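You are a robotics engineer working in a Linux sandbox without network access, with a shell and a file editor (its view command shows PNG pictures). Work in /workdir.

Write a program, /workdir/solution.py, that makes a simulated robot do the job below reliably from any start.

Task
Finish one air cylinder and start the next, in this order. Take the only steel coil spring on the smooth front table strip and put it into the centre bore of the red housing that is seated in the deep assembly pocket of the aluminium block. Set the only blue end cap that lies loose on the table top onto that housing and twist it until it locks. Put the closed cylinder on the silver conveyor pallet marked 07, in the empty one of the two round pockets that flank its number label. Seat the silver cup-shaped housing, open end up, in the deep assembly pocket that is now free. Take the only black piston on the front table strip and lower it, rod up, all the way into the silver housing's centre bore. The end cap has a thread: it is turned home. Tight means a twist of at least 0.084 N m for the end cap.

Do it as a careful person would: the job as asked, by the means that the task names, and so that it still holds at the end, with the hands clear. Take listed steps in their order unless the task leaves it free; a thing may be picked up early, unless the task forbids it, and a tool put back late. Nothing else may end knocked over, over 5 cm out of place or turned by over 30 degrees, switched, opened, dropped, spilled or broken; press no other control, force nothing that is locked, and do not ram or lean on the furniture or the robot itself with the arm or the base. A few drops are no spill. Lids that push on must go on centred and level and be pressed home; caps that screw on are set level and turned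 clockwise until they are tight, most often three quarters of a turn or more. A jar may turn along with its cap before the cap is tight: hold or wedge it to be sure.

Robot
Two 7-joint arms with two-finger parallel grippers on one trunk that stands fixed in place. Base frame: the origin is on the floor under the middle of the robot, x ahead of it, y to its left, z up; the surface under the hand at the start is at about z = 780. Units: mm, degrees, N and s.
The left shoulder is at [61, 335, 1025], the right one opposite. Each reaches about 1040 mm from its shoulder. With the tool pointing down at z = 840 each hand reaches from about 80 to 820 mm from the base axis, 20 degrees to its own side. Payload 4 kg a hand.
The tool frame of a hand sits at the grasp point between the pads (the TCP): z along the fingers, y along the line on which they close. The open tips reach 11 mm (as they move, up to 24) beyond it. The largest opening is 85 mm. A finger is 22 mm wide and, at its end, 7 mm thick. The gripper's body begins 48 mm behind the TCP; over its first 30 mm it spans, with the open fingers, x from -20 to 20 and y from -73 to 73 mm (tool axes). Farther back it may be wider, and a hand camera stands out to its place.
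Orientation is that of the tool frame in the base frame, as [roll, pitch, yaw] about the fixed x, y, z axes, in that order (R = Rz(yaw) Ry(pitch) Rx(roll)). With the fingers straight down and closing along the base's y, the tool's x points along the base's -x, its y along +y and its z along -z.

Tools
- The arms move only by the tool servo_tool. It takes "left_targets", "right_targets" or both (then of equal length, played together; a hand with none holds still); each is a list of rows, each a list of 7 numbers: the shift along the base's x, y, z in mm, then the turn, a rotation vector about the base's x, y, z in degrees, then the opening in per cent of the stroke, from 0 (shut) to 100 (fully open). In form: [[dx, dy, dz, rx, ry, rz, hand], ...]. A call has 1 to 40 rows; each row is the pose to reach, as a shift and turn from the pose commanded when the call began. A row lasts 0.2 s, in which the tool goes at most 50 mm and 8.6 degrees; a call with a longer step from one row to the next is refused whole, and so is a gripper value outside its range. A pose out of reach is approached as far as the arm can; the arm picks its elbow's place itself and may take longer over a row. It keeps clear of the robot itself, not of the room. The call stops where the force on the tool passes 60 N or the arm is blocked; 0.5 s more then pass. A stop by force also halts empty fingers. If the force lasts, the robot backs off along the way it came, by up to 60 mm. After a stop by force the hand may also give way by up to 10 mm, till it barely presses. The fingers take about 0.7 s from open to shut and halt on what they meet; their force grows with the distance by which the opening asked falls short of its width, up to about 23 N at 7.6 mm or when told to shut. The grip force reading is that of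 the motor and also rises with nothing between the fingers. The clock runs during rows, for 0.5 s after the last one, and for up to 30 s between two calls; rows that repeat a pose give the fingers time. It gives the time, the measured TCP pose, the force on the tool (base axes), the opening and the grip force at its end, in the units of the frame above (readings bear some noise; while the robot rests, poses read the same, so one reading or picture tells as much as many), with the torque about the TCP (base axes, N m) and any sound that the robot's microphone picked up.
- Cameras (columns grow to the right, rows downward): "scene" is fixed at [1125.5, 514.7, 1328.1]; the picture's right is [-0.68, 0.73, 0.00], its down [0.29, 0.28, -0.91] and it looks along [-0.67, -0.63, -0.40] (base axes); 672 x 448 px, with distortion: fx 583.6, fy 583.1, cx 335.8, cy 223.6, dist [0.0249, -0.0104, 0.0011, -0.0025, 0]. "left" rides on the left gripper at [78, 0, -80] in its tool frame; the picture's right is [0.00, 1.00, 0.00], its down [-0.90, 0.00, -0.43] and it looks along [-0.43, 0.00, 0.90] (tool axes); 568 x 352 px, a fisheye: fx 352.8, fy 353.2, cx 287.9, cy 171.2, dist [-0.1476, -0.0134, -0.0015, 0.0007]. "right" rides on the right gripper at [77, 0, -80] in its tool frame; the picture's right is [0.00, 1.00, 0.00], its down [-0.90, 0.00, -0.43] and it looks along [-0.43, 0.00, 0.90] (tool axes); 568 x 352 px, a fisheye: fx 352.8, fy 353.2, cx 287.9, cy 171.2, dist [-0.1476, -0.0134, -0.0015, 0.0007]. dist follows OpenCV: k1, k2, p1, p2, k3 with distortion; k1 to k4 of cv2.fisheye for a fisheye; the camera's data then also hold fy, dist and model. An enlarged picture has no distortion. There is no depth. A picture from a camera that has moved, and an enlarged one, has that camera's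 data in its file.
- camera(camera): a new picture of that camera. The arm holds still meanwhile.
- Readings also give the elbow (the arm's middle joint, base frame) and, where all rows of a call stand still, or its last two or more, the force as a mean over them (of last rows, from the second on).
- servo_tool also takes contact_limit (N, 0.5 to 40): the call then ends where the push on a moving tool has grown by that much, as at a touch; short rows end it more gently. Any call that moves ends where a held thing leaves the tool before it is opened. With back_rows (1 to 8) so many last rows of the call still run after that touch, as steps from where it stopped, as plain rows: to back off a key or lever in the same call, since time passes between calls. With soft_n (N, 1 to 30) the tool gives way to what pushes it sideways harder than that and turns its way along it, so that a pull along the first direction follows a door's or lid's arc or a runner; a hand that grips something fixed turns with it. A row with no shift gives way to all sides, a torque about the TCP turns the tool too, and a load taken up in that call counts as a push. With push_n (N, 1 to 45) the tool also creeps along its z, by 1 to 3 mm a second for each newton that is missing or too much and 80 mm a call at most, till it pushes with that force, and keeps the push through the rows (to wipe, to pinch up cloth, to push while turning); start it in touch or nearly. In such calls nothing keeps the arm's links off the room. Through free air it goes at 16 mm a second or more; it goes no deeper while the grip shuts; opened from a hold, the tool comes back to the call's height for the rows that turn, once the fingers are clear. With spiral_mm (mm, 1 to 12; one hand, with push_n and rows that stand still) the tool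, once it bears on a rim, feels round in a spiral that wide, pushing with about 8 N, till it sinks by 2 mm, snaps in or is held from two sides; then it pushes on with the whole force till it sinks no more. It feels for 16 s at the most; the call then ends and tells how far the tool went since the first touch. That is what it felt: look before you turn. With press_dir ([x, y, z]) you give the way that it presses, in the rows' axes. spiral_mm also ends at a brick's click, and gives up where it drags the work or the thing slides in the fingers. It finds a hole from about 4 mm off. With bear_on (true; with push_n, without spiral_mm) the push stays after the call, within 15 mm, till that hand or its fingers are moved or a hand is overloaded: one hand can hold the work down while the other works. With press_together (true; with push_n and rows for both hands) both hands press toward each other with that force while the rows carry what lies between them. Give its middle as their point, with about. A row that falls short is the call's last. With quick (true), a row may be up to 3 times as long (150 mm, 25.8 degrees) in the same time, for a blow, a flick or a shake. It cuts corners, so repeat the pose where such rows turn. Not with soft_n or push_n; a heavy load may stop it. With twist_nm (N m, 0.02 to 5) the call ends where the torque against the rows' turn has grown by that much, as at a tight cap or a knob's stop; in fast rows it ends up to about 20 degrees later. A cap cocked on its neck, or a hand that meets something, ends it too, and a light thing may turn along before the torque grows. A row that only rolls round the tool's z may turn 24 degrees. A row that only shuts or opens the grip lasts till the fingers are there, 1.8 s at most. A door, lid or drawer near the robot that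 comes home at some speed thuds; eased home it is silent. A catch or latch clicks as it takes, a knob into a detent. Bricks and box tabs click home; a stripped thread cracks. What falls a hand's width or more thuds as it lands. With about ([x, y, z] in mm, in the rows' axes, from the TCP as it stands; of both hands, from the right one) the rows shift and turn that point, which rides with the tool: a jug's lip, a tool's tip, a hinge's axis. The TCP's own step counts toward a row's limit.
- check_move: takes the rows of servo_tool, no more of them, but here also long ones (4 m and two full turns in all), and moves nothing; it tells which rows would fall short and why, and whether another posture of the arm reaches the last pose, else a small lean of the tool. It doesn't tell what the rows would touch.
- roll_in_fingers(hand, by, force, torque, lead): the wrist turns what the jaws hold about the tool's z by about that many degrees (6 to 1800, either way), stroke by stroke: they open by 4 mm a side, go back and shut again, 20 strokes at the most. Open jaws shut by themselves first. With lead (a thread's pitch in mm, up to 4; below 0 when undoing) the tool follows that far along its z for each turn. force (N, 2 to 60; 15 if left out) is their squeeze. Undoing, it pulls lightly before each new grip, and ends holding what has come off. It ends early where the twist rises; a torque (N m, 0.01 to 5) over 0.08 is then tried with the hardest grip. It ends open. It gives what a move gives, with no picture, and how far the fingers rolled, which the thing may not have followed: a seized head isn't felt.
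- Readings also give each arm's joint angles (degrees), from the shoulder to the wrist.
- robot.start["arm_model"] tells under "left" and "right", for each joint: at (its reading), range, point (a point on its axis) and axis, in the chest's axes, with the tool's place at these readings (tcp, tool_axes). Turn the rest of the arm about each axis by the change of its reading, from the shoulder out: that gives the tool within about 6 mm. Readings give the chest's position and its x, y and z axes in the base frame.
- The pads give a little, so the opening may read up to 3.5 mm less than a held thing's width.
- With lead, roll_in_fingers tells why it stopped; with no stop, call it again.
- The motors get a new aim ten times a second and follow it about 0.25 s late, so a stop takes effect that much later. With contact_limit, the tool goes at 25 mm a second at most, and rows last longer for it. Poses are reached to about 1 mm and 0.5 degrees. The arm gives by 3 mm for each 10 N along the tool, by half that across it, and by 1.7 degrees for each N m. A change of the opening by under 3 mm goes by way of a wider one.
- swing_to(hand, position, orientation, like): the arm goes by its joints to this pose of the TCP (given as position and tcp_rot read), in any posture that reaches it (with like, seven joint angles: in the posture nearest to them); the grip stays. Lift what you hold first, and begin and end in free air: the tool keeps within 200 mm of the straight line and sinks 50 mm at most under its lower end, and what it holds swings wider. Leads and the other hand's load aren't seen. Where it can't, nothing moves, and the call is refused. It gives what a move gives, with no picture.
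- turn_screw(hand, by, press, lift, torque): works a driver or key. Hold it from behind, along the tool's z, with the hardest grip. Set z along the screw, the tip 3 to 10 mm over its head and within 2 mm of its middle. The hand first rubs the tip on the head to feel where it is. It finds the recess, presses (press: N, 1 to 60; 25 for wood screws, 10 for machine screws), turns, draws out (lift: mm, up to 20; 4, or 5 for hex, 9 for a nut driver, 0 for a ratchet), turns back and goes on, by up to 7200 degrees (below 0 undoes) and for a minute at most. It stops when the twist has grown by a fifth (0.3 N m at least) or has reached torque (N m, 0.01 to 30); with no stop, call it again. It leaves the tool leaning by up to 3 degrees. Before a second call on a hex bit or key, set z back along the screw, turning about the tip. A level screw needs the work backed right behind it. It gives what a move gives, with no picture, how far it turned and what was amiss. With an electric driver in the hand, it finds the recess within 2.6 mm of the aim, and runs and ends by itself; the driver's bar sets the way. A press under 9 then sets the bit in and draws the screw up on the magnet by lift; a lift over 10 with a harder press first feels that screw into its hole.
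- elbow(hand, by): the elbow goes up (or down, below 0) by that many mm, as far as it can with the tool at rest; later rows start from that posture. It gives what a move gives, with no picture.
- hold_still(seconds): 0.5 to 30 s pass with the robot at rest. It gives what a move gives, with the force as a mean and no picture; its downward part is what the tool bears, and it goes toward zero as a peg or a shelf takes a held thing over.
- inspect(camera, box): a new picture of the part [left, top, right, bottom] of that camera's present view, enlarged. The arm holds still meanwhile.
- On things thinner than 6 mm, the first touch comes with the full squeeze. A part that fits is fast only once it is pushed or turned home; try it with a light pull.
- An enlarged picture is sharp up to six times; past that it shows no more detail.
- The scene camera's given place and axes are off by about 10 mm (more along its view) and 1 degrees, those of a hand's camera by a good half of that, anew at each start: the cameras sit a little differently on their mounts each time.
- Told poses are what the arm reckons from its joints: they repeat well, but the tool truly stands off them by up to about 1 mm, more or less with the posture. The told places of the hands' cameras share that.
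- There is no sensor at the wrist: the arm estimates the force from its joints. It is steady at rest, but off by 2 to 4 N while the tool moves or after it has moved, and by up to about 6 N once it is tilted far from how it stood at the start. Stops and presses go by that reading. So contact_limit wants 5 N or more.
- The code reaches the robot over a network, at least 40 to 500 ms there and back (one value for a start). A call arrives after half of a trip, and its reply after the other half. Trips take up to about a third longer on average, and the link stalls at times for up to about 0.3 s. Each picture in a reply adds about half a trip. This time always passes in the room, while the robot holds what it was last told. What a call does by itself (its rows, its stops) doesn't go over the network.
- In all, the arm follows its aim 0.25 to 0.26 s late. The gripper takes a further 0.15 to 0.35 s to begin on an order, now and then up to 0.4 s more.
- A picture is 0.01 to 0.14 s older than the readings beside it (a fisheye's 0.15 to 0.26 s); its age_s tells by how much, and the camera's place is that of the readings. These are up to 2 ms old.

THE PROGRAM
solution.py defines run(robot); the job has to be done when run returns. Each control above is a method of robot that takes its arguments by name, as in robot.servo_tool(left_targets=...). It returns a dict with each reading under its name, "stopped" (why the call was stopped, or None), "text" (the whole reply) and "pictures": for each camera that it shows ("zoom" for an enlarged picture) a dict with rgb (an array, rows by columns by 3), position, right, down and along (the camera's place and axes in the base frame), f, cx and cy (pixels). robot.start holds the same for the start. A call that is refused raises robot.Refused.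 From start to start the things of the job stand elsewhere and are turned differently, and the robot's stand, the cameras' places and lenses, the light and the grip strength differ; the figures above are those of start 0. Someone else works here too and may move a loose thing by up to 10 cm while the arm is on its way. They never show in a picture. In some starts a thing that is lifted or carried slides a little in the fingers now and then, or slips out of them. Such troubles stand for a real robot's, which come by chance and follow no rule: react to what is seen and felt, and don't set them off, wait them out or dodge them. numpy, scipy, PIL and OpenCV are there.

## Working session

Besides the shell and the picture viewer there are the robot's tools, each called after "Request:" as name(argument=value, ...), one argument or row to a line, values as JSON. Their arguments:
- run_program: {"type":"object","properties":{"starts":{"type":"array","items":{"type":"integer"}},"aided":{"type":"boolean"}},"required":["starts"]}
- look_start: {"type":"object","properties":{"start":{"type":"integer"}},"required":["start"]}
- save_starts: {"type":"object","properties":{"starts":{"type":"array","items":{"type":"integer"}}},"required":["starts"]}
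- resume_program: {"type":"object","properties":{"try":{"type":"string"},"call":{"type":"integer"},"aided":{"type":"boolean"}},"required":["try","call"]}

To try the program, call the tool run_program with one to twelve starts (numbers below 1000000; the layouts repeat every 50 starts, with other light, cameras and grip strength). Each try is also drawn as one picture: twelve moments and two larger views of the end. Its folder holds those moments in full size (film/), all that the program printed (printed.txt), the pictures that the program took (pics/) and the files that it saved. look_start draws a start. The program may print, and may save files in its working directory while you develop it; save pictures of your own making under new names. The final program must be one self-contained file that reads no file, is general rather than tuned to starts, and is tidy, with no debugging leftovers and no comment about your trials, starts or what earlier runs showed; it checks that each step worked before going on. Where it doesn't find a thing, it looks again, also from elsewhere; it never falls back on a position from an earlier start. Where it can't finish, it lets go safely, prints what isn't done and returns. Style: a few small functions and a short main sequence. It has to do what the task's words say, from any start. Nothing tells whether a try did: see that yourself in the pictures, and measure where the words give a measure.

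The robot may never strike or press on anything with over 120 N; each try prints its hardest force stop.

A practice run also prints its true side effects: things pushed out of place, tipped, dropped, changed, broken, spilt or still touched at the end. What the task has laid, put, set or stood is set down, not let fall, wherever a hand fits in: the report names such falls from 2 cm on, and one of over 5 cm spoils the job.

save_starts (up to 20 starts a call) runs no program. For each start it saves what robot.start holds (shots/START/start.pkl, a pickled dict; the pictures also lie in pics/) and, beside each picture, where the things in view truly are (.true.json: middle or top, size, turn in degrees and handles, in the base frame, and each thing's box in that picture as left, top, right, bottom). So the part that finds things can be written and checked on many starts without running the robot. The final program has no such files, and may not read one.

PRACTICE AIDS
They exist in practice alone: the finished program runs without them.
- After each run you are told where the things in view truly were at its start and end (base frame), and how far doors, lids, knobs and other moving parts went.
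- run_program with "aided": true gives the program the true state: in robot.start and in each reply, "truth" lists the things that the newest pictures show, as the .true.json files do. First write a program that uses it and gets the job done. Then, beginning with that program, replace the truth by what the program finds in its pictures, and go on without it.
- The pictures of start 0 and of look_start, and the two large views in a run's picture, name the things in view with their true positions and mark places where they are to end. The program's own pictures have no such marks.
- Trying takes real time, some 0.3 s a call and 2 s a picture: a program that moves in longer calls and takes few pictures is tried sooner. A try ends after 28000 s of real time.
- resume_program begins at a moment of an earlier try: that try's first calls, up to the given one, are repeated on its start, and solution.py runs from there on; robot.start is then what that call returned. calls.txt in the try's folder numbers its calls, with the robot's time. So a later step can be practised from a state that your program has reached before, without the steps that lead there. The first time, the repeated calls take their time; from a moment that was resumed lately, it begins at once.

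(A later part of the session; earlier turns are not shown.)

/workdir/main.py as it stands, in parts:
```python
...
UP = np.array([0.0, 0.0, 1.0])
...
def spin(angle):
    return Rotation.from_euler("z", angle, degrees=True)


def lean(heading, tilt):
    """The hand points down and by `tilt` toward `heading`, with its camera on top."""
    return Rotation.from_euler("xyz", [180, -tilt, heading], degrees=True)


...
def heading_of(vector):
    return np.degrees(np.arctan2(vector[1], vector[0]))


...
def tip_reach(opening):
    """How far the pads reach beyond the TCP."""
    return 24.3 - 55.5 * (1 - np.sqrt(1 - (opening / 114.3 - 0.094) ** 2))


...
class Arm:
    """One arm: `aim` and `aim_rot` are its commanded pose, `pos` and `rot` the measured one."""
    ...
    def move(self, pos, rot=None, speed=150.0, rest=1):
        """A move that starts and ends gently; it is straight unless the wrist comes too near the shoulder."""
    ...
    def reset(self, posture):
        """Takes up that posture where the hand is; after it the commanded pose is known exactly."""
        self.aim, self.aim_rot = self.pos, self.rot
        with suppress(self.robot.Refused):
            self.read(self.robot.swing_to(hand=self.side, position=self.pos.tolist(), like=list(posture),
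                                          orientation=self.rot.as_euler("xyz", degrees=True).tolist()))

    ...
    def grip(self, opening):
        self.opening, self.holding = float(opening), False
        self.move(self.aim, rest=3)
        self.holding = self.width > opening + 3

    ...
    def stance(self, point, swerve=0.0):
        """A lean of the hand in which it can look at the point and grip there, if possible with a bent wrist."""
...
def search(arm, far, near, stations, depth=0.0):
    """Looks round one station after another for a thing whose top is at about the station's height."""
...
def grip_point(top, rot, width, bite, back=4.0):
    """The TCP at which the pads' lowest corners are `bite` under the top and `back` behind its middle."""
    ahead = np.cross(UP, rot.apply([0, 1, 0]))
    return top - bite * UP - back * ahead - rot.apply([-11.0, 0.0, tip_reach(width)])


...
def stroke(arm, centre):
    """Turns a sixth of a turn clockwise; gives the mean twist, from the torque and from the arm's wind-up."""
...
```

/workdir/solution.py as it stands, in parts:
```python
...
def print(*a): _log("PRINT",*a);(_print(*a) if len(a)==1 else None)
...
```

```bash
cd /workdir && sed -e 's/  */ /g' runs/050_start22/log.txt | awk '{n=substr($1,2)+0; if(n<=345)print}' | grep -v look_over | cut -c1-250
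```

```text
[1 t5] POSTURE right [ 87. -13. 47. 79. 10. 110. 143.] [293.2, -235.9, 1235.0] [180.0, 0.0, -180.0]
[10 t32] find_mount left
[24 t57] find_pallet_pocket left
[29 t62] fit#0 assemble/find_pallet_pocket POCKET pic 29 [782.3 212.7 939.8] d [-3.6 0.3 -2.2] q 0.86
[29 t62] triangulate
[31 t68] fit#1 find_pallet_pocket/triangulate POCKET pic 31 [782.2 212.6 939.9] d [-0.1 -0.1 0.1] q 0.85
[33 t70] fit#2 find_pallet_pocket/triangulate POCKET pic 33 [782.7 212.7 939.8] d [ 0.4 0. -0. ] q 0.83
[35 t73] fit#3 find_pallet_pocket/triangulate POCKET pic 35 [782.5 212.9 939.2] d [ 0.2 0.2 -0.6] q 0.85
[37 t75] fit#4 find_pallet_pocket/triangulate POCKET pic 37 [782.2 213. 939.7] d [-0.1 0.3 -0.1] q 0.86
[39 t76] fit#5 measure_seat/measure POCKET pic 39 [782.1 212.9 939.1] d [-0. -0.2 -0.6] q 0.86
[39 t76] mount [ 3.22 -1.2 2.74 -0.18 -0.19 0.14] [782.1 212.9 939.1]
[39 t76] find_mount right
[50 t94] find_red_housing right
[50 t94] search right
[54 t100] fit#6 find_red_housing/search RED_RIM pic 54 [ 794.2 -151.9 833.1] d [-0.8 -0.9 3.1] q 0.84
[56 t103] fit#7 search/measure RED_RIM pic 56 [ 794. -151.6 832.2] d [-0.1 0.3 -0.9] q 0.87
[56 t103] triangulate
[58 t106] fit#8 find_red_housing/triangulate RED_RIM pic 58 [ 794.2 -151.8 832.1] d [ 0.2 -0.2 -0.1] q 0.87
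[60 t108] fit#9 find_red_housing/triangulate RED_RIM pic 60 [ 793.8 -151.8 832.8] d [-0.2 -0.2 0.7] q 0.82
[62 t110] fit#10 find_red_housing/triangulate RED_RIM pic 62 [ 793.8 -152.2 832.6] d [-0.2 -0.6 0.4] q 0.85
[64 t112] fit#11 find_red_housing/triangulate RED_RIM pic 64 [ 793.8 -151.8 831.9] d [-0.2 -0.2 -0.3] q 0.87
[66 t114] fit#12 measure_seat/measure RED_RIM pic 66 [ 793.7 -151.7 831.6] d [-0. 0.1 -0. ] q 0.87
[66 t114] mount [-1.62 1.1 4.77 -0.26 -0.16 -0.24] [ 793.7 -151.7 831.6]
[98 t170] search right
[103 t180] fit#13 put/search COILS pic 103 [420.3 -30.9 797. ] d [ 0.3 -0.9 0. ] q 0.51
[105 t183] fit#14 search/measure COILS pic 105 [420.2 -30.3 797. ] d [-0.1 0.6 0. ] q 0.51
[105 t183] pick spring right
[107 t187] lower (31.0,) True pos [416. -30.4 812.8] err [ 0.1 -0.1 0.2] F [2.5 0.5 1.5] w 24.4 ['coi 420,-30,788 y-90 t0']
[107 t187] reach_round [415.9 -30.3 812.6] [-180. -25. 0.] [416. -30.4 812.8]
[108 t189] grip (7.0,) pos [416. -30.5 812.6] err [ 0.1 -0.2 -0. ] F [2.6 0.6 1.5] w 14.8 ['coi 420,-30,789 y-90 t0']
[108 t189] carry spring
[111 t200] slide spring [0.6 0.5 0.7] tilt 0
[113 t202] fit#15 measure_seat/measure RED_RIM pic 113 [ 793.6 -151.8 831.9] d [-0. -0. 0.2] q 0.87
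[113 t202] insert spring
[117 t209] grip (23.5,) pos [ 790. -153. 860.5] err [ 0.4 -0.2 0.5] F [ 0.4 -0.2 1.1] w 23.2 ['coi 794,-152,822 y-76 t0', 'cyl 794,-152,819 y-40 t0', 'pis 794,-152,820 y-90 t0']
[121 t213] fit#16 put/measure COILS pic 121 [ 793.8 -151.4 830.9] d [0.2 0.3 0. ] q 0.71
[153 t269] search right
[157 t276] fit#17 put/search BLUE_DISC pic 157 [ 687. -219.9 788. ] d [-0. -0.9 0. ] q 0.93
[159 t280] fit#18 search/measure BLUE_DISC pic 159 [ 686.8 -220.1 788. ] d [-0.2 -0.2 0. ] q 0.93
[159 t280] pick end cap right
[161 t284] lower (27.0,) True pos [ 683.3 -220. 805.5] err [-0. -0.5 -0.5] F [2.3 0.6 1. ] w 49.2 ['end 687,-220,784 y-90 t0']
[161 t284] reach_round [ 683.3 -219.5 806. ] [-180. -25. -10.] [ 683.3 -220. 805.5]
[162 t286] grip (32.0,) pos [ 683.3 -220.1 805.6] err [-0. -0.6 -0.4] F [1.9 1.1 1.3] w 39.2 ['end 687,-220,784 y-90 t0']
[162 t286] carry end cap
[164 t292] slide end cap [ 0.8 -0.2 -0.5] tilt 0
[166 t293] fit#19 measure_seat/measure RED_RIM pic 166 [ 793.7 -151.8 831.9] d [ 0. -0. 0.3] q 0.87
[166 t293] insert end cap
[170 t300] grip (56.0,) pos [ 790.1 -152.7 854.2] err [-0.2 -0.1 0.4] F [ 2.4 -0.1 0.4] w 56.4 ['coi 794,-152,822 y-76 t0', 'cyl 794,-152,819 y-39 t0', 'end 794,-152,832 y-66 t0', 'pis 794,-152,820 y-89 t0']
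[174 t304] fit#20 put/measure BLUE_DISC pic 174 [ 793.7 -151.4 835.7] d [-0. 0.4 -0.5] q 0.94
[174 t304] twist_cap right
[175 t307] grip (28.0,) pos [ 751.5 -162.7 900.8] err [ 0.1 -0.3 -0.4] F [1.2 0.2 0.3] w 28.4 []
[188 t322] stroke 0.02 start err [-0.3 -0.5 -0.1] F [ 2.1 -0.5 2. ] end tip [ 790.8 -150.1 844.7] F [ 3.3 -0.5 3. ] M [ 0.22 0.81 -0.08] w 28.4 ['coi 794,-152,822 y-76 t0', 'cyl 794,-152,819 y-39 t0', 'end 794,-152,832 y-66 t0', 'pis 794,-152,820 y-8
[202 t338] stroke 0.09 start err [ 2.2 0.3 14.6] F [ 0.2 -1.9 16.9] end tip [ 791.9 -150.7 835.4] F [ 2. 0.2 16.8] M [0.11 0.58 0.03] w 28.8 ['coi 795,-152,822 y-79 t0', 'cyl 795,-152,819 y-42 t0', 'end 795,-152,832 y-126 t0', 'pis 795,-152,820 y-92 
[216 t355] stroke 0.08 start err [-0.3 0.3 0.2] F [2.2 0.1 2.4] end tip [ 790.7 -150.5 843.4] F [-1.1 0.2 1. ] M [0.13 0.16 0.08] w 28.4 ['coi 793,-152,822 y-79 t0', 'cyl 794,-152,819 y-42 t0', 'end 794,-152,832 y-126 t0', 'pis 793,-152,820 y-92 t0']
[230 t372] stroke 0.12 start err [ 3.6 2.3 28.9] F [-4.1 -2.1 31.1] end tip [ 793.1 -150. 834.9] F [-1. 1.1 28.6] M [-0.41 0.32 -0.04] w 29.6 ['coi 795,-152,822 y-134 t1', 'cyl 795,-152,819 y-98 t1', 'end 795,-152,832 y176 t1', 'pis 795,-152,820 y-14
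[231 t374] !! ['stopped in row 6 (right hand): the held thing left the tool; the commanded pose is now the'] [499.7, 420.1, 1079.6] [791.1, -150.7, 864.8] 
[245 t390] stroke 0.06 start err [0.2 0.6 0.1] F [ 2.1 -0.4 0.4] end tip [ 790.7 -150.8 844. ] F [ 2.9 -0.9 2. ] M [0.25 0.71 0.02] w 28.0 ['coi 793,-152,822 y-134 t0', 'cyl 794,-152,819 y-97 t0', 'end 794,-152,832 y176 t0', 'pis 793,-152,820 y-147 t
[259 t408] stroke 0.15 start err [ 5.1 2. 32.3] F [-2. 0. 34.5] end tip [ 793. -150.4 835.2] F [ 0.2 -1.5 31.8] M [-0.11 0.76 0.08] w 29.2 ['coi 795,-151,822 y167 t0', 'cyl 795,-152,819 y-156 t0', 'end 795,-152,832 y117 t0', 'pis 795,-151,820 y154 t0
[260 t410] !! ['stopped in row 7 (right hand): the held thing left the tool; the commanded pose is now the'] [500.0, 420.1, 1079.6] [791.3, -150.5, 865.5] 
[274 t426] stroke 0.04 start err [-0.3 0.2 0.7] F [ 2.2 -0.7 1.1] end tip [ 790.3 -150.3 845.3] F [0.6 0.1 1.5] M [ 0.15 0.36 -0.21] w 28.0 ['coi 794,-152,822 y167 t0', 'cyl 793,-152,819 y-157 t0', 'end 793,-152,832 y117 t0', 'pis 793,-152,820 y153 t
[288 t443] stroke 0.14 start err [ 4.8 1.3 32.6] F [-3.3 -1.9 34. ] end tip [ 792.5 -150.4 835.1] F [-1.8 -1.1 31.7] M [-0.16 0.51 0. ] w 29.2 ['coi 796,-152,822 y108 t0', 'cyl 795,-152,819 y145 t0', 'end 795,-152,832 y58 t0', 'pis 795,-151,820 y95 t
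[289 t445] !! ['stopped in row 7 (right hand): the held thing left the tool; the commanded pose is now the'] [499.9, 420.1, 1079.7] [790.7, -150.8, 867.7] 
[303 t461] stroke 0.05 start err [ 0.1 0.1 -0.2] F [ 2.7 -1. 0.6] end tip [ 791. -150.7 843.8] F [1.3 0.5 0.4] M [ 0.06 0.57 -0.08] w 28.0 ['coi 794,-152,822 y108 t0', 'cyl 794,-152,819 y144 t0', 'end 794,-152,832 y58 t0', 'pis 794,-152,820 y94 t0']
[317 t478] stroke 0.16 start err [ 5. 2.3 32.5] F [-2.9 -0.6 33.9] end tip [ 793.4 -150. 834.8] F [-0.3 -2. 32. ] M [-0.07 0.46 0.11] w 29.2 ['coi 796,-152,822 y50 t1', 'cyl 795,-152,819 y86 t1', 'end 795,-152,832 y0 t1', 'pis 796,-152,820 y36 t1']
[318 t480] !! ['stopped in row 7 (right hand): the held thing left the tool; the commanded pose is now the'] [499.8, 420.1, 1079.5] [791.7, -150.6, 865.6] 
```

```bash
cd /workdir && cat > ex17.py <<'E'


def run(robot):
    np.set_printoptions(suppress=True, linewidth=200, legacy='1.25')
    class R:
        start=robot.start;Refused=robot.Refused
        def __getattr__(s,n):
            def c(**k):
                r=getattr(robot,n)(**k);show(r);return r
            return c
    def show(r):
        rot=Rotation.from_euler('xyz',r['right_tcp_rot'],degrees=True)
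        tip=np.array(r['right_position'])+rot.apply([-11.0,0,tip_reach(28.0)])
        print(round(r['time_s'],1),tip.round(1),r['right_tcp_rot'],r['right_contact_force'],r['right_grip_width'],np.round(r['right_joint angles']),(r['stopped'] or '')[:60],
          ['%s %d,%d,%d y%d t%d'%(t['name'][:3],*t['centre'],t['yaw'],t['tilt']) for t in r.get('truth') or [] if t['name'] in('end cap','cylinder housing') and abs(t['centre'][0]-794)<30 and t['centre'][1]<0])
    show(robot.start)
    arm=Arm(R(),'right',25.0);arm.opening=28.0
    top=np.array([793.7,-151.4,835.7])
    arm.reset(arm.joints)
    rot = spin(30) * arm.stance(top)
    touch = grip_point(top, rot, 28.0, 0.0, back=3.0)
    press = lean(heading_of(top - arm.shoulder), -10).apply(UP)
    print('off',(arm.pos-touch).round(1))
    arm.move(touch + 15 * press, speed=30.0)
    stroke(arm, top + 15 * press)
    arm.move(arm.pos + 8 * UP, speed=40.0)
    arm.move(touch + 8 * UP, rot)
E
cat main.py ex17.py > solution.py
```

```text
(no output)
```

Request:
resume_program(
  try="049_start22",
  call=190,
  aided=true,
)

```text
start 22: the program ran to its end; ended at 355 s after 17 calls; force stops 0; side effects: none; picture: runs/051_start22/film.png
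truly, at the start (base frame, mm): coil spring middle [420.0, -30.0, 788.0], turned -90.0 degrees; housing in block top [794.0, -152.0, 810.0], turned -90.0 degrees; cylinder housing middle [794.0, -152.0, 819.0], turned -40.0 degrees; rear right pocket of pallet seven top [782.0, 213.0, 936.0], turned -90.0 degrees; cylinder housing middle [404.0, -143.0, 792.0], turned -132.0 degrees; deep assembly pocket top [794.0, -152.0, 807.0], turned -90.0 degrees; piston middle [401.0, -199.0, 790.0], turned -98.0 degrees; housing silver top [404.0, -143.0, 783.0], turned 117.0 degrees; cylinder housing middle [663.0, 213.0, 948.0], turned -35.0 degrees; conveyor pallet middle [715.0, 246.0, 922.0], turned -90.0 degrees
truly, at the end (base frame, mm): coil spring middle [794.0, -150.0, 822.0], turned -76.0 degrees; housing in block top [794.0, -151.0, 810.0], turned -89.0 degrees; cylinder housing middle [794.0, -151.0, 819.0], turned -39.0 degrees; rear right pocket of pallet seven top [782.0, 213.0, 936.0], turned -90.0 degrees; cylinder housing middle [404.0, -143.0, 792.0], turned -132.0 degrees; deep assembly pocket top [794.0, -152.0, 807.0], turned -90.0 degrees; piston middle [401.0, -199.0, 790.0], turned -98.0 degrees; housing silver top [404.0, -143.0, 783.0], turned 117.0 degrees; end cap middle [794.0, -151.0, 832.0], turned -126.0 degrees; piston middle [794.0, -151.0, 820.0], turned -89.0 degrees; duct cover middle [747.0, -74.0, 809.0], turned -90.0 degrees; coil spring middle [834.0, -332.0, 806.0], turned -90.0 degrees; spring slide middle [834.0, -375.0, 796.0], slid to 0.0 (shut 0.0, open 80.0); plate clamp knob middle [903.0, 86.0, 793.0], turned to 0.0 degrees (shut 0.0, open 360.0); duct cover middle [747.0, -425.0, 809.0], turned -90.0 degrees; round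 inductor middle [998.0, -343.0, 828.0], turned -70.0 degrees
truly, parts that move: conveyor clamp knob turns from 0 (shut) to 360 (open) degrees: 0 at the start, 0 to 0 on the way, 0 at the end; spring slide slides from 0 (shut) to 80 (open) mm: 0 at the start, 0 to 0 on the way, 0 at the end; plate clamp knob turns from 0 (shut) to 360 (open) degrees: 0 at the start, 0 to 0 on the way, 0 at the end; outer left cupboard door turns from 0 (shut) to 100 (open) degrees: 0 at the start, 0 to 0 on the way, 0 at the end
 37.  48.  11.]  ['cyl 795,-151,819 y-37 t0', 'end 795,-151,832 y-72 t0']
339.2 [ 792.2 -154.7  835.5] [179.6, -26.0, 33.9] [1.8, 0.1, 16.7] 28.0 [ -8.  61. -43.  59.  37.  46.   4.]  ['cyl 795,-151,819 y-37 t0', 'end 795,-151,832 y-77 t0']
340.2 [ 792.  -154.4  835.5] [179.6, -25.8, 29.2] [2.2, -0.2, 16.2] 28.0 [ -6.  60. -40.  61.  38.  45.  -2.]  ['cyl 795,-151,819 y-37 t0', 'end 795,-151,832 y-82 t0']
341.1 [ 791.6 -154.   835.6] [179.8, -26.0, 24.0] [2.9, -0.9, 15.9] 28.0 [ -4.  59. -37.  62.  38.  44.  -9.]  ['cyl 795,-151,819 y-37 t0', 'end 795,-151,832 y-87 t0']
342.1 [ 791.4 -153.8  835.6] [179.9, -26.0, 18.8] [0.6, -2.9, 16.3] 28.0 [ -2.  58. -34.  62.  38.  43. -16.]  ['cyl 795,-151,819 y-37 t0', 'end 795,-151,832 y-92 t0']
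343.0 [ 791.3 -153.5  835.6] [179.9, -26.0, 14.0] [-1.0, -2.6, 16.4] 28.0 [  0.  57. -31.  63.  38.  43. -22.]  ['cyl 795,-151,819 y-37 t0', 'end 795,-151,832 y-97 t0']
343.9 [ 791.2 -153.5  835.6] [179.9, -25.9, 9.0] [-0.2, -1.7, 15.6] 28.0 [  3.  56. -28.  63.  38.  43. -28.]  ['cyl 795,-151,819 y-37 t0', 'end 795,-151,832 y-102 t0']
344.9 [ 791.1 -153.2  835.6] [179.9, -25.8, 4.1] [0.3, -2.2, 15.8] 28.0 [  5.  56. -25.  62.  37.  44. -34.]  ['cyl 795,-151,819 y-37 t0', 'end 795,-151,832 y-106 t0']
345.8 [ 790.8 -153.   835.4] [179.8, -25.7, -0.9] [-0.4, -2.9, 15.7] 28.0 [  7.  56. -22.  61.  37.  45. -39.]  ['cyl 795,-151,819 y-38 t0', 'end 795,-151,832 y-111 t0']
346.7 [ 790.8 -152.7  835.4] [-179.9, -25.7, -5.9] [-2.7, -2.7, 16.3] 28.0 [  9.  56. -20.  60.  37.  47. -44.]  ['cyl 795,-151,819 y-38 t0', 'end 795,-151,832 y-116 t0']
347.7 [ 790.9 -151.9  835.6] [180.0, -25.4, -11.0] [-1.0, -2.2, 16.6] 28.0 [ 12.  56. -17.  58.  36.  49. -49.]  ['cyl 795,-151,819 y-39 t0', 'end 795,-151,832 y-121 t0']
348.8 [ 790.9 -151.7  835.7] [-179.9, -25.7, -16.0] [-0.6, -1.4, 15.6] 28.0 [ 14.  57. -15.  56.  36.  51. -54.]  ['cyl 795,-151,819 y-39 t0', 'end 795,-151,832 y-126 t0']
350.4 [ 790.1 -151.7  841.7] [179.9, -25.0, -15.9] [1.7, -0.1, 1.4] 30.8 [ 13.  57. -15.  55.  35.  53. -53.] stopped in row 4 (right hand): the held thing left the tool; ['cyl 794,-151,819 y-39 t0', 'end 794,-151,832 y-126 t0']
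351.5 [ 790.2 -150.6  843.6] [179.9, -24.9, -15.9] [2.3, 0.3, 1.5] 28.0 [ 14.  57. -15.  54.  34.  53. -53.]  ['cyl 794,-151,819 y-39 t0', 'end 794,-151,832 y-126 t0']
354.9 [ 791.4 -153.7  843. ] [179.9, -24.7, 43.9] [1.1, -1.3, 1.2] 28.0 [ -8.  63. -45.  53.  32.  53.  20.]  ['cyl 794,-151,819 y-39 t0', 'end 794,-151,832 y-126 t0']
```

```bash
cd /workdir && head -5 runs/051_start22/printed.txt | cut -c1-230; sed -e '/^    arm=Arm/,$d' ex17.py > ex18.py && cat main.py ex18.py > solution.py
```

```text
333.8 [ 792.1 -154.   843.5] [179.9, -24.9, 44.1] [2.3, -1.0, -0.2] 28.4 [ -9.  64. -49.  53.  37.  54.  18.]  ['cyl 795,-152,819 y-37 t0', 'end 795,-152,832 y-64 t0']
334.9 [ 792.1 -153.8  843.9] [179.9, -24.9, 44.1] [2.6, -0.8, 0.0] 28.4 [ -9.  64. -49.  53.  37.  54.  18.]  ['cyl 795,-152,819 y-37 t0', 'end 795,-152,832 y-64 t0']
off [ 0.6 -0.3  8.2]
337.4 [ 789.9 -152.1  836. ] [180.0, -25.4, 44.2] [-1.8, -0.3, 16.6] 20.0 [-10.  64. -49.  55.  37.  52.  18.]  ['cyl 795,-152,819 y-37 t0', 'end 796,-152,832 y-65 t0']
338.3 [ 792.4 -154.8  835.6] [179.4, -26.0, 39.2] [1.0, -1.9, 15.9] 28.0 [ -9.  63. -46.  58.  37.  48.  11.]  ['cyl 795,-151,819 y-37 t0', 'end 795,-151,832 y-72 t0']
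```

Request:
resume_program(
  try="049_start22",
  call=203,
  aided=true,
)

```text
start 22: the program ran to its end; ended at 349 s after 0 calls; force stops 0; side effects: cap is still touched; picture: runs/052_start22/film.png
truly, at the start (base frame, mm): coil spring middle [420.0, -30.0, 788.0], turned -90.0 degrees; housing in block top [794.0, -152.0, 810.0], turned -90.0 degrees; cylinder housing middle [794.0, -152.0, 819.0], turned -40.0 degrees; rear right pocket of pallet seven top [782.0, 213.0, 936.0], turned -90.0 degrees; cylinder housing middle [404.0, -143.0, 792.0], turned -132.0 degrees; deep assembly pocket top [794.0, -152.0, 807.0], turned -90.0 degrees; piston middle [401.0, -199.0, 790.0], turned -98.0 degrees; housing silver top [404.0, -143.0, 783.0], turned 117.0 degrees; cylinder housing middle [663.0, 213.0, 948.0], turned -35.0 degrees; conveyor pallet middle [715.0, 246.0, 922.0], turned -90.0 degrees
truly, at the end (base frame, mm): housing in block top [795.0, -152.0, 812.0], turned -92.0 degrees; cylinder housing middle [795.0, -153.0, 822.0], turned -42.0 degrees; rear right pocket of pallet seven top [782.0, 213.0, 936.0], turned -90.0 degrees; cylinder housing middle [404.0, -143.0, 792.0], turned -132.0 degrees; deep assembly pocket top [794.0, -152.0, 807.0], turned -90.0 degrees; piston middle [401.0, -199.0, 790.0], turned -98.0 degrees; housing silver top [404.0, -143.0, 783.0], turned 117.0 degrees; end cap middle [794.0, -154.0, 834.0], turned -114.0 degrees; piston middle [795.0, -154.0, 822.0], turned -92.0 degrees; duct cover middle [747.0, -74.0, 809.0], turned -90.0 degrees; coil spring middle [834.0, -332.0, 806.0], turned -90.0 degrees; spring slide middle [834.0, -375.0, 796.0], slid to 0.0 (shut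 0.0, open 80.0); coil spring middle [834.0, -412.0, 813.0], turned -90.0 degrees; round inductor middle [998.0, -343.0, 828.0], turned -70.0 degrees; duct cover middle [747.0, -425.0, 809.0], turned -90.0 degrees; cylinder housing middle [663.0, 213.0, 948.0], turned -35.0 degrees
truly, parts that move: spring slide slides from 0 (shut) to 80 (open) mm: 0 at the start, 0 to 0 on the way, 0 at the end
349.1 [ 793.8 -149.4  836.5] [180.0, -26.0, -15.8] [2.9, 2.5, 4.8] 28.0 [ 13.  58. -16.  55.  38.  52. -55.]  ['cyl 795,-153,822 y-42 t7', 'end 794,-154,834 y-114 t7']
```

Request:
resume_program(
  try="049_start22",
  call=204,
  aided=true,
)

```text
start 22: the program ran to its end; ended at 351 s after 0 calls; force stops 0; side effects: cap is still touched; picture: runs/053_start22/film.png
truly, at the start (base frame, mm): coil spring middle [420.0, -30.0, 788.0], turned -90.0 degrees; housing in block top [794.0, -152.0, 810.0], turned -90.0 degrees; cylinder housing middle [794.0, -152.0, 819.0], turned -40.0 degrees; rear right pocket of pallet seven top [782.0, 213.0, 936.0], turned -90.0 degrees; cylinder housing middle [404.0, -143.0, 792.0], turned -132.0 degrees; deep assembly pocket top [794.0, -152.0, 807.0], turned -90.0 degrees; piston middle [401.0, -199.0, 790.0], turned -98.0 degrees; housing silver top [404.0, -143.0, 783.0], turned 117.0 degrees; cylinder housing middle [663.0, 213.0, 948.0], turned -35.0 degrees; conveyor pallet middle [715.0, 246.0, 922.0], turned -90.0 degrees
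truly, at the end (base frame, mm): housing in block top [795.0, -151.0, 815.0], turned -93.0 degrees; cylinder housing middle [795.0, -154.0, 824.0], turned -43.0 degrees; rear right pocket of pallet seven top [782.0, 213.0, 936.0], turned -90.0 degrees; cylinder housing middle [404.0, -143.0, 792.0], turned -132.0 degrees; deep assembly pocket top [794.0, -152.0, 807.0], turned -90.0 degrees; piston middle [401.0, -199.0, 790.0], turned -98.0 degrees; housing silver top [404.0, -143.0, 783.0], turned 117.0 degrees; end cap middle [794.0, -157.0, 836.0], turned -116.0 degrees; piston middle [795.0, -155.0, 825.0], turned -93.0 degrees; duct cover middle [747.0, -74.0, 809.0], turned -90.0 degrees; coil spring middle [834.0, -332.0, 806.0], turned -90.0 degrees; spring slide middle [834.0, -375.0, 796.0], slid to 0.0 (shut 0.0, open 80.0); coil spring middle [834.0, -412.0, 813.0], turned -90.0 degrees; round inductor middle [998.0, -343.0, 828.0], turned -70.0 degrees; duct cover middle [747.0, -425.0, 809.0], turned -90.0 degrees; cylinder housing middle [663.0, 213.0, 948.0], turned -35.0 degrees
truly, parts that move: spring slide slides from 0 (shut) to 80 (open) mm: 0 at the start, 0 to 0 on the way, 0 at the end
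350.5 [ 794.2 -152.3  841. ] [179.7, -25.8, -15.9] [2.1, 1.3, 1.6] 28.0 [ 13.  57. -17.  55.  37.  53. -54.]  ['cyl 795,-154,824 y-43 t14', 'end 794,-157,836 y-116 t14']
```

Request:
resume_program(
  try="049_start22",
  call=191,
  aided=true,
)

```text
start 22: the program ran to its end; ended at 336 s after 0 calls; force stops 0; side effects: cap is still touched; picture: runs/054_start22/film.png
truly, at the start (base frame, mm): coil spring middle [420.0, -30.0, 788.0], turned -90.0 degrees; housing in block top [794.0, -152.0, 810.0], turned -90.0 degrees; cylinder housing middle [794.0, -152.0, 819.0], turned -40.0 degrees; rear right pocket of pallet seven top [782.0, 213.0, 936.0], turned -90.0 degrees; cylinder housing middle [404.0, -143.0, 792.0], turned -132.0 degrees; deep assembly pocket top [794.0, -152.0, 807.0], turned -90.0 degrees; piston middle [401.0, -199.0, 790.0], turned -98.0 degrees; housing silver top [404.0, -143.0, 783.0], turned 117.0 degrees; cylinder housing middle [663.0, 213.0, 948.0], turned -35.0 degrees; conveyor pallet middle [715.0, 246.0, 922.0], turned -90.0 degrees
truly, at the end (base frame, mm): housing in block top [795.0, -152.0, 810.0], turned -87.0 degrees; cylinder housing middle [795.0, -152.0, 819.0], turned -37.0 degrees; rear right pocket of pallet seven top [782.0, 213.0, 936.0], turned -90.0 degrees; cylinder housing middle [404.0, -143.0, 792.0], turned -132.0 degrees; deep assembly pocket top [794.0, -152.0, 807.0], turned -90.0 degrees; piston middle [401.0, -199.0, 790.0], turned -98.0 degrees; housing silver top [404.0, -143.0, 783.0], turned 117.0 degrees; end cap middle [795.0, -152.0, 832.0], turned -65.0 degrees; piston middle [795.0, -151.0, 820.0], turned -86.0 degrees; duct cover middle [747.0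, -74.0, 809.0], turned -90.0 degrees; coil spring middle [834.0, -332.0, 806.0], turned -90.0 degrees; spring slide middle [834.0, -375.0, 796.0], slid to 0.0 (shut 0.0, open 80.0); duct cover middle [747.0, -425.0, 809.0], turned -90.0 degrees; round inductor middle [998.0, -343.0, 828.0], turned -70.0 degrees; cylinder housing middle [663.0, 213.0, 948.0], turned -35.0 degrees; conveyor clamp knob middle [866.0, 138.0, 792.0], turned to 0.0 degrees (shut 0.0, open 360.0)
truly, parts that move: spring slide slides from 0 (shut) to 80 (open) mm: 0 at the start, 0 to 0 on the way, 0 at the end; conveyor clamp knob turns from 0 (shut) to 360 (open) degrees: 0 at the start, 0 to 0 on the way, 0 at the end
335.6 [ 791.6 -153.4  835.5] [179.6, -25.5, 44.2] [-1.3, -2.3, 17.2] 29.2 [-10.  64. -49.  55.  37.  52.  18.]  ['cyl 795,-152,819 y-37 t0', 'end 795,-152,832 y-65 t0']
```

Request:
resume_program(
  try="049_start22",
  call=192,
  aided=true,
)

```text
start 22: the program ran to its end; ended at 337 s after 0 calls; force stops 0; side effects: cap is still touched; picture: runs/055_start22/film.png
truly, at the start (base frame, mm): coil spring middle [420.0, -30.0, 788.0], turned -90.0 degrees; housing in block top [794.0, -152.0, 810.0], turned -90.0 degrees; cylinder housing middle [794.0, -152.0, 819.0], turned -40.0 degrees; rear right pocket of pallet seven top [782.0, 213.0, 936.0], turned -90.0 degrees; cylinder housing middle [404.0, -143.0, 792.0], turned -132.0 degrees; deep assembly pocket top [794.0, -152.0, 807.0], turned -90.0 degrees; piston middle [401.0, -199.0, 790.0], turned -98.0 degrees; housing silver top [404.0, -143.0, 783.0], turned 117.0 degrees; cylinder housing middle [663.0, 213.0, 948.0], turned -35.0 degrees; conveyor pallet middle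 [715.0, 246.0, 922.0], turned -90.0 degrees
truly, at the end (base frame, mm): housing in block top [795.0, -152.0, 810.0], turned -87.0 degrees; cylinder housing middle [795.0, -152.0, 819.0], turned -37.0 degrees; rear right pocket of pallet seven top [782.0, 213.0, 936.0], turned -90.0 degrees; cylinder housing middle [404.0, -143.0, 792.0], turned -132.0 degrees; deep assembly pocket top [794.0, -152.0, 807.0], turned -90.0 degrees; piston middle [401.0, -199.0, 790.0], turned -98.0 degrees; housing silver top [404.0, -143.0, 783.0], turned 117.0 degrees; end cap middle [795.0, -152.0, 832.0], turned -71.0 degrees; piston middle [795.0, -151.0, 820.0], turned -86.0 degrees; duct cover middle [747.0, -74.0, 809.0], turned -90.0 degrees; coil spring middle [834.0, -332.0, 806.0], turned -90.0 degrees; spring slide middle [834.0, -375.0, 796.0], slid to 0.0 (shut 0.0, open 80.0); coil spring middle [834.0, -412.0, 813.0], turned -90.0 degrees; duct cover middle [747.0, -425.0, 809.0], turned -90.0 degrees; round inductor middle [998.0, -343.0, 828.0], turned -70.0 degrees; cylinder housing middle [663.0, 213.0, 948.0], turned -35.0 degrees
truly, parts that move: spring slide slides from 0 (shut) to 80 (open) mm: 0 at the start, 0 to 0 on the way, 0 at the end
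337.4 [ 791.4 -152.6  835.4] [179.6, -25.6, 39.1] [1.3, -1.0, 18.0] 28.8 [ -9.  63. -47.  57.  39.  49.  10.]  ['cyl 795,-152,819 y-37 t0', 'end 795,-152,832 y-71 t0']
```

Request:
resume_program(
  try="049_start22",
  call=198,
  aided=true,
)

```text
start 22: the program ran to its end; ended at 344 s after 0 calls; force stops 0; side effects: cap is still touched; picture: runs/056_start22/film.png
truly, at the start (base frame, mm): coil spring middle [420.0, -30.0, 788.0], turned -90.0 degrees; housing in block top [794.0, -152.0, 810.0], turned -90.0 degrees; cylinder housing middle [794.0, -152.0, 819.0], turned -40.0 degrees; rear right pocket of pallet seven top [782.0, 213.0, 936.0], turned -90.0 degrees; cylinder housing middle [404.0, -143.0, 792.0], turned -132.0 degrees; deep assembly pocket top [794.0, -152.0, 807.0], turned -90.0 degrees; piston middle [401.0, -199.0, 790.0], turned -98.0 degrees; housing silver top [404.0, -143.0, 783.0], turned 117.0 degrees; cylinder housing middle [663.0, 213.0, 948.0], turned -35.0 degrees; conveyor pallet middle [715.0, 246.0, 922.0], turned -90.0 degrees
truly, at the end (base frame, mm): housing in block top [794.0, -152.0, 812.0], turned -85.0 degrees; cylinder housing middle [795.0, -153.0, 821.0], turned -35.0 degrees; rear right pocket of pallet seven top [782.0, 213.0, 936.0], turned -90.0 degrees; cylinder housing middle [404.0, -143.0, 792.0], turned -132.0 degrees; deep assembly pocket top [794.0, -152.0, 807.0], turned -90.0 degrees; piston middle [401.0, -199.0, 790.0], turned -98.0 degrees; housing silver top [404.0, -143.0, 783.0], turned 117.0 degrees; end cap middle [795.0, -154.0, 834.0], turned -97.0 degrees; piston middle [795.0, -154.0, 822.0], turned -85.0 degrees; duct cover middle [747.0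, -74.0, 809.0], turned -90.0 degrees; coil spring middle [834.0, -332.0, 806.0], turned -90.0 degrees; spring slide middle [834.0, -375.0, 796.0], slid to 0.0 (shut 0.0, open 80.0); coil spring middle [834.0, -412.0, 813.0], turned -90.0 degrees; duct cover middle [747.0, -425.0, 809.0], turned -90.0 degrees; round inductor middle [998.0, -343.0, 828.0], turned -70.0 degrees; cylinder housing middle [663.0, 213.0, 948.0], turned -35.0 degrees
truly, parts that move: spring slide slides from 0 (shut) to 80 (open) mm: 0 at the start, 0 to 0 on the way, 0 at the end
344.3 [ 792.  -149.3  836.3] [179.7, -26.0, 9.1] [-0.1, 2.7, 3.6] 28.0 [  3.  56. -29.  62.  39.  44. -29.] stopped in row 1 (right hand): the held thing left the tool; ['cyl 795,-153,821 y-35 t5', 'end 795,-154,834 y-97 t5']
```

```bash
cd /workdir && cp ex18.py ex19.py && cat >> ex19.py <<'E'
    arm=Arm(R(),'right',25.0);arm.opening=28.0
    for k in range(4):
        arm.move(arm.pos + 8 * UP, speed=40.0)
    arm.move(arm.aim,rest=5)
E
cat main.py ex19.py > solution.py
```

```text
(no output)
```

Request:
resume_program(
  try="049_start22",
  call=198,
  aided=true,
)

```text
start 22: the program ran to its end; ended at 351 s after 5 calls; force stops 0; side effects: cap is still touched; cap does not stay where it was left; housing in block does not stay where it was left; spring does not stay where it was left; picture: runs/057_start22/film.png
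truly, at the start (base frame, mm): coil spring middle [420.0, -30.0, 788.0], turned -90.0 degrees; housing in block top [794.0, -152.0, 810.0], turned -90.0 degrees; cylinder housing middle [794.0, -152.0, 819.0], turned -40.0 degrees; rear right pocket of pallet seven top [782.0, 213.0, 936.0], turned -90.0 degrees; cylinder housing middle [404.0, -143.0, 792.0], turned -132.0 degrees; deep assembly pocket top [794.0, -152.0, 807.0], turned -90.0 degrees; piston middle [401.0, -199.0, 790.0], turned -98.0 degrees; housing silver top [404.0, -143.0, 783.0], turned 117.0 degrees; cylinder housing middle [663.0, 213.0, 948.0], turned -35.0 degrees; conveyor pallet middle [715.0, 246.0, 922.0], turned -90.0 degrees
truly, at the end (base frame, mm): housing in block top [794.0, -149.0, 821.0], turned -87.0 degrees; cylinder housing middle [795.0, -154.0, 828.0], turned -30.0 degrees; rear right pocket of pallet seven top [782.0, 213.0, 936.0], turned -90.0 degrees; cylinder housing middle [404.0, -143.0, 792.0], turned -132.0 degrees; deep assembly pocket top [794.0, -152.0, 807.0], turned -90.0 degrees; piston middle [401.0, -199.0, 790.0], turned -98.0 degrees; housing silver top [404.0, -143.0, 783.0], turned 117.0 degrees; end cap middle [797.0, -161.0, 839.0], turned -101.0 degrees; piston middle [795.0, -155.0, 829.0], turned -86.0 degrees; duct cover middle [747.0, -74.0, 809.0], turned -90.0 degrees; coil spring middle [834.0, -332.0, 806.0], turned -90.0 degrees; spring slide middle [834.0, -375.0, 796.0], slid to 0.0 (shut 0.0, open 80.0); coil spring middle [834.0, -412.0, 813.0], turned -90.0 degrees; duct cover middle [747.0, -425.0, 809.0], turned -90.0 degrees; round inductor middle [998.0, -343.0, 828.0], turned -70.0 degrees; cylinder housing middle [663.0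, 213.0, 948.0], turned -35.0 degrees
truly, parts that move: spring slide slides from 0 (shut) to 80 (open) mm: 0 at the start, 0 to 0 on the way, 0 at the end
344.3 [ 792.  -149.3  836.3] [179.7, -26.0, 9.1] [-0.1, 2.7, 3.6] 28.0 [  3.  56. -29.  62.  39.  44. -29.] stopped in row 1 (right hand): the held thing left the tool; ['cyl 795,-153,821 y-35 t5', 'end 795,-154,834 y-97 t5']
345.7 [ 792.6 -152.1  840.5] [179.7, -25.8, 9.0] [1.9, 1.4, 2.0] 28.0 [  2.  56. -29.  62.  39.  44. -28.]  ['cyl 795,-153,823 y-35 t12', 'end 795,-156,836 y-98 t12']
346.8 [ 792.9 -154.7  844.4] [179.7, -25.8, 9.0] [1.8, 1.2, 2.2] 28.0 [  2.  56. -29.  62.  39.  45. -28.]  ['cyl 795,-154,825 y-33 t19', 'end 796,-158,838 y-98 t19']
348.0 [ 793.4 -158.7  848.6] [179.7, -25.8, 8.9] [2.8, -0.3, 2.1] 27.6 [  2.  56. -30.  61.  39.  45. -27.]  ['cyl 795,-155,827 y-31 t29', 'end 796,-161,839 y-99 t29']
349.1 [ 793.7 -162.4  852.7] [179.6, -25.8, 9.0] [3.2, -0.5, 1.3] 27.6 [  1.  55. -30.  61.  38.  46. -27.]  ['cyl 795,-154,828 y-30 t34', 'end 797,-161,839 y-101 t34']
351.0 [ 793.7 -162.3  852.5] [179.6, -25.8, 9.0] [3.1, -0.5, 1.3] 27.6 [  1.  55. -30.  61.  38.  46. -27.]  ['cyl 795,-154,828 y-30 t34', 'end 797,-161,839 y-101 t34']
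```

```bash
cd /workdir && cp ex18.py ex19.py && cat >> ex19.py <<'E'
    arm=Arm(R(),'right',25.0);arm.opening=28.0
    arm.grip(56)
    arm.move(arm.aim + 10 * UP, speed=40.0)
    arm.move(arm.aim + 30 * UP, speed=40.0)
E
cat main.py ex19.py > solution.py
```

```text
(no output)
```

Request:
resume_program(
  try="049_start22",
  call=198,
  aided=true,
)

```text
start 22: the program ran to its end; ended at 350 s after 3 calls; force stops 0; side effects: none; picture: runs/058_start22/film.png
truly, at the start (base frame, mm): coil spring middle [420.0, -30.0, 788.0], turned -90.0 degrees; housing in block top [794.0, -152.0, 810.0], turned -90.0 degrees; cylinder housing middle [794.0, -152.0, 819.0], turned -40.0 degrees; rear right pocket of pallet seven top [782.0, 213.0, 936.0], turned -90.0 degrees; cylinder housing middle [404.0, -143.0, 792.0], turned -132.0 degrees; deep assembly pocket top [794.0, -152.0, 807.0], turned -90.0 degrees; piston middle [401.0, -199.0, 790.0], turned -98.0 degrees; housing silver top [404.0, -143.0, 783.0], turned 117.0 degrees; cylinder housing middle [663.0, 213.0, 948.0], turned -35.0 degrees; conveyor pallet middle [715.0, 246.0, 922.0], turned -90.0 degrees
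truly, at the end (base frame, mm): housing in block top [795.0, -153.0, 810.0], turned -85.0 degrees; cylinder housing middle [795.0, -153.0, 819.0], turned -35.0 degrees; rear right pocket of pallet seven top [782.0, 213.0, 936.0], turned -90.0 degrees; cylinder housing middle [404.0, -143.0, 792.0], turned -132.0 degrees; deep assembly pocket top [794.0, -152.0, 807.0], turned -90.0 degrees; piston middle [401.0, -199.0, 790.0], turned -98.0 degrees; housing silver top [404.0, -143.0, 783.0], turned 117.0 degrees; end cap middle [795.0, -153.0, 832.0], turned -97.0 degrees; piston middle [795.0, -154.0, 820.0], turned -85.0 degrees; duct cover middle [747.0, -74.0, 809.0], turned -90.0 degrees; coil spring middle [834.0, -332.0, 806.0], turned -90.0 degrees; spring slide middle [834.0, -375.0, 796.0], slid to 0.0 (shut 0.0, open 80.0); round inductor middle [998.0, -343.0, 828.0], turned -70.0 degrees; duct cover middle [747.0, -425.0, 809.0], turned -90.0 degrees; cylinder housing middle [663.0, 213.0, 948.0], turned -35.0 degrees; conveyor pallet middle [715.0, 246.0, 922.0], turned -90.0 degrees
truly, parts that move: spring slide slides from 0 (shut) to 80 (open) mm: 0 at the start, 0 to 0 on the way, 0 at the end
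344.3 [ 792.  -149.3  836.3] [179.7, -26.0, 9.1] [-0.1, 2.7, 3.6] 28.0 [  3.  56. -29.  62.  39.  44. -29.] stopped in row 1 (right hand): the held thing left the tool; ['cyl 795,-153,821 y-35 t5', 'end 795,-154,834 y-97 t5']
346.7 [ 791.8 -149.2  836.7] [179.8, -26.0, 9.0] [2.1, -0.4, 0.0] 56.4 [  3.  56. -29.  62.  39.  44. -29.]  ['cyl 795,-153,819 y-35 t0', 'end 795,-153,832 y-97 t0']
348.0 [ 793.  -152.4  842.8] [179.8, -26.0, 9.0] [3.0, -0.7, 1.1] 56.4 [  2.  56. -29.  62.  39.  44. -28.]  ['cyl 795,-153,819 y-35 t0', 'end 795,-153,832 y-97 t0']
349.7 [ 792.2 -152.3  872.6] [179.8, -26.0, 9.0] [3.0, 0.1, 1.2] 56.4 [  2.  54. -30.  60.  38.  48. -26.]  ['cyl 795,-153,819 y-35 t0', 'end 795,-153,832 y-97 t0']
```

```bash
cd /workdir && python - <<'E'
import glob,re
for f in sorted(glob.glob('runs/04[3-8]*/log.txt')):
    on=False;out=[];n0=0
    for l in open(f):
        if 'twist_cap' in l: on=True;n0=int(l[1:].split()[0])
        elif 'look_over' in l: on=False
        if on and '!!' in l:
            m=re.search(r'row (\d+) \(right hand\): (.{12})',l)
            out.append(f"{int(l[1:].split()[0])-n0}:r{m and m[1]}"+('' if m and m[2].startswith('the held') else '?'+l[20:80]))
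    print(f[5:-8],' '.join(out))
E
```

```text
046_start10 57:r6
046_start12 57:r7 86:r7 115:r7 144:r7
046_start13 
046_start14 57:r6 86:r7 115:r7 144:r7
046_start15 
046_start16 57:r7 86:r7 115:r7 144:r7
046_start7 57:r6 86:r7 115:r7 144:r6
046_start8 113:r7
047_start13 57:r7 86:r7 115:r7 144:r7
047_start15 57:r7 86:r7 115:r7 144:r7
047_start17 57:r7 86:r7 115:r7 144:r7
047_start18 29:r4 58:r6 87:r6 116:r7 145:r7
047_start19 57:r6 86:r7 115:r7 144:r7
047_start50 57:r7 86:r7 115:r7 144:r6
047_start51 57:r7 86:r7 115:r7 144:r7
047_start52 57:r7 86:r7 115:r7 144:r7
047_start53 57:r6 86:r7 115:r7 144:r6
047_start54 57:r7 114:r7 143:r7
048_start55 113:r7
048_start56 57:r7 86:r7 115:r7 144:r7
048_start57 57:r7 86:r7 115:r7 144:r7
048_start58 57:r6 86:r7 115:r7 144:r7
048_start59 57:r6 86:r7 115:r7 144:r7
048_start60 57:r7 86:r7 115:r7 144:r7
048_start61 57:r6 86:r7 115:r7 144:r7
048_start62 57:r7 86:r7 115:r7 144:r7
048_start63 57:r7
048_start64 57:r7 86:r7 115:r7 144:r7
048_start65 
048_start66 57:r7 86:r7 115:r6 144:r7
```

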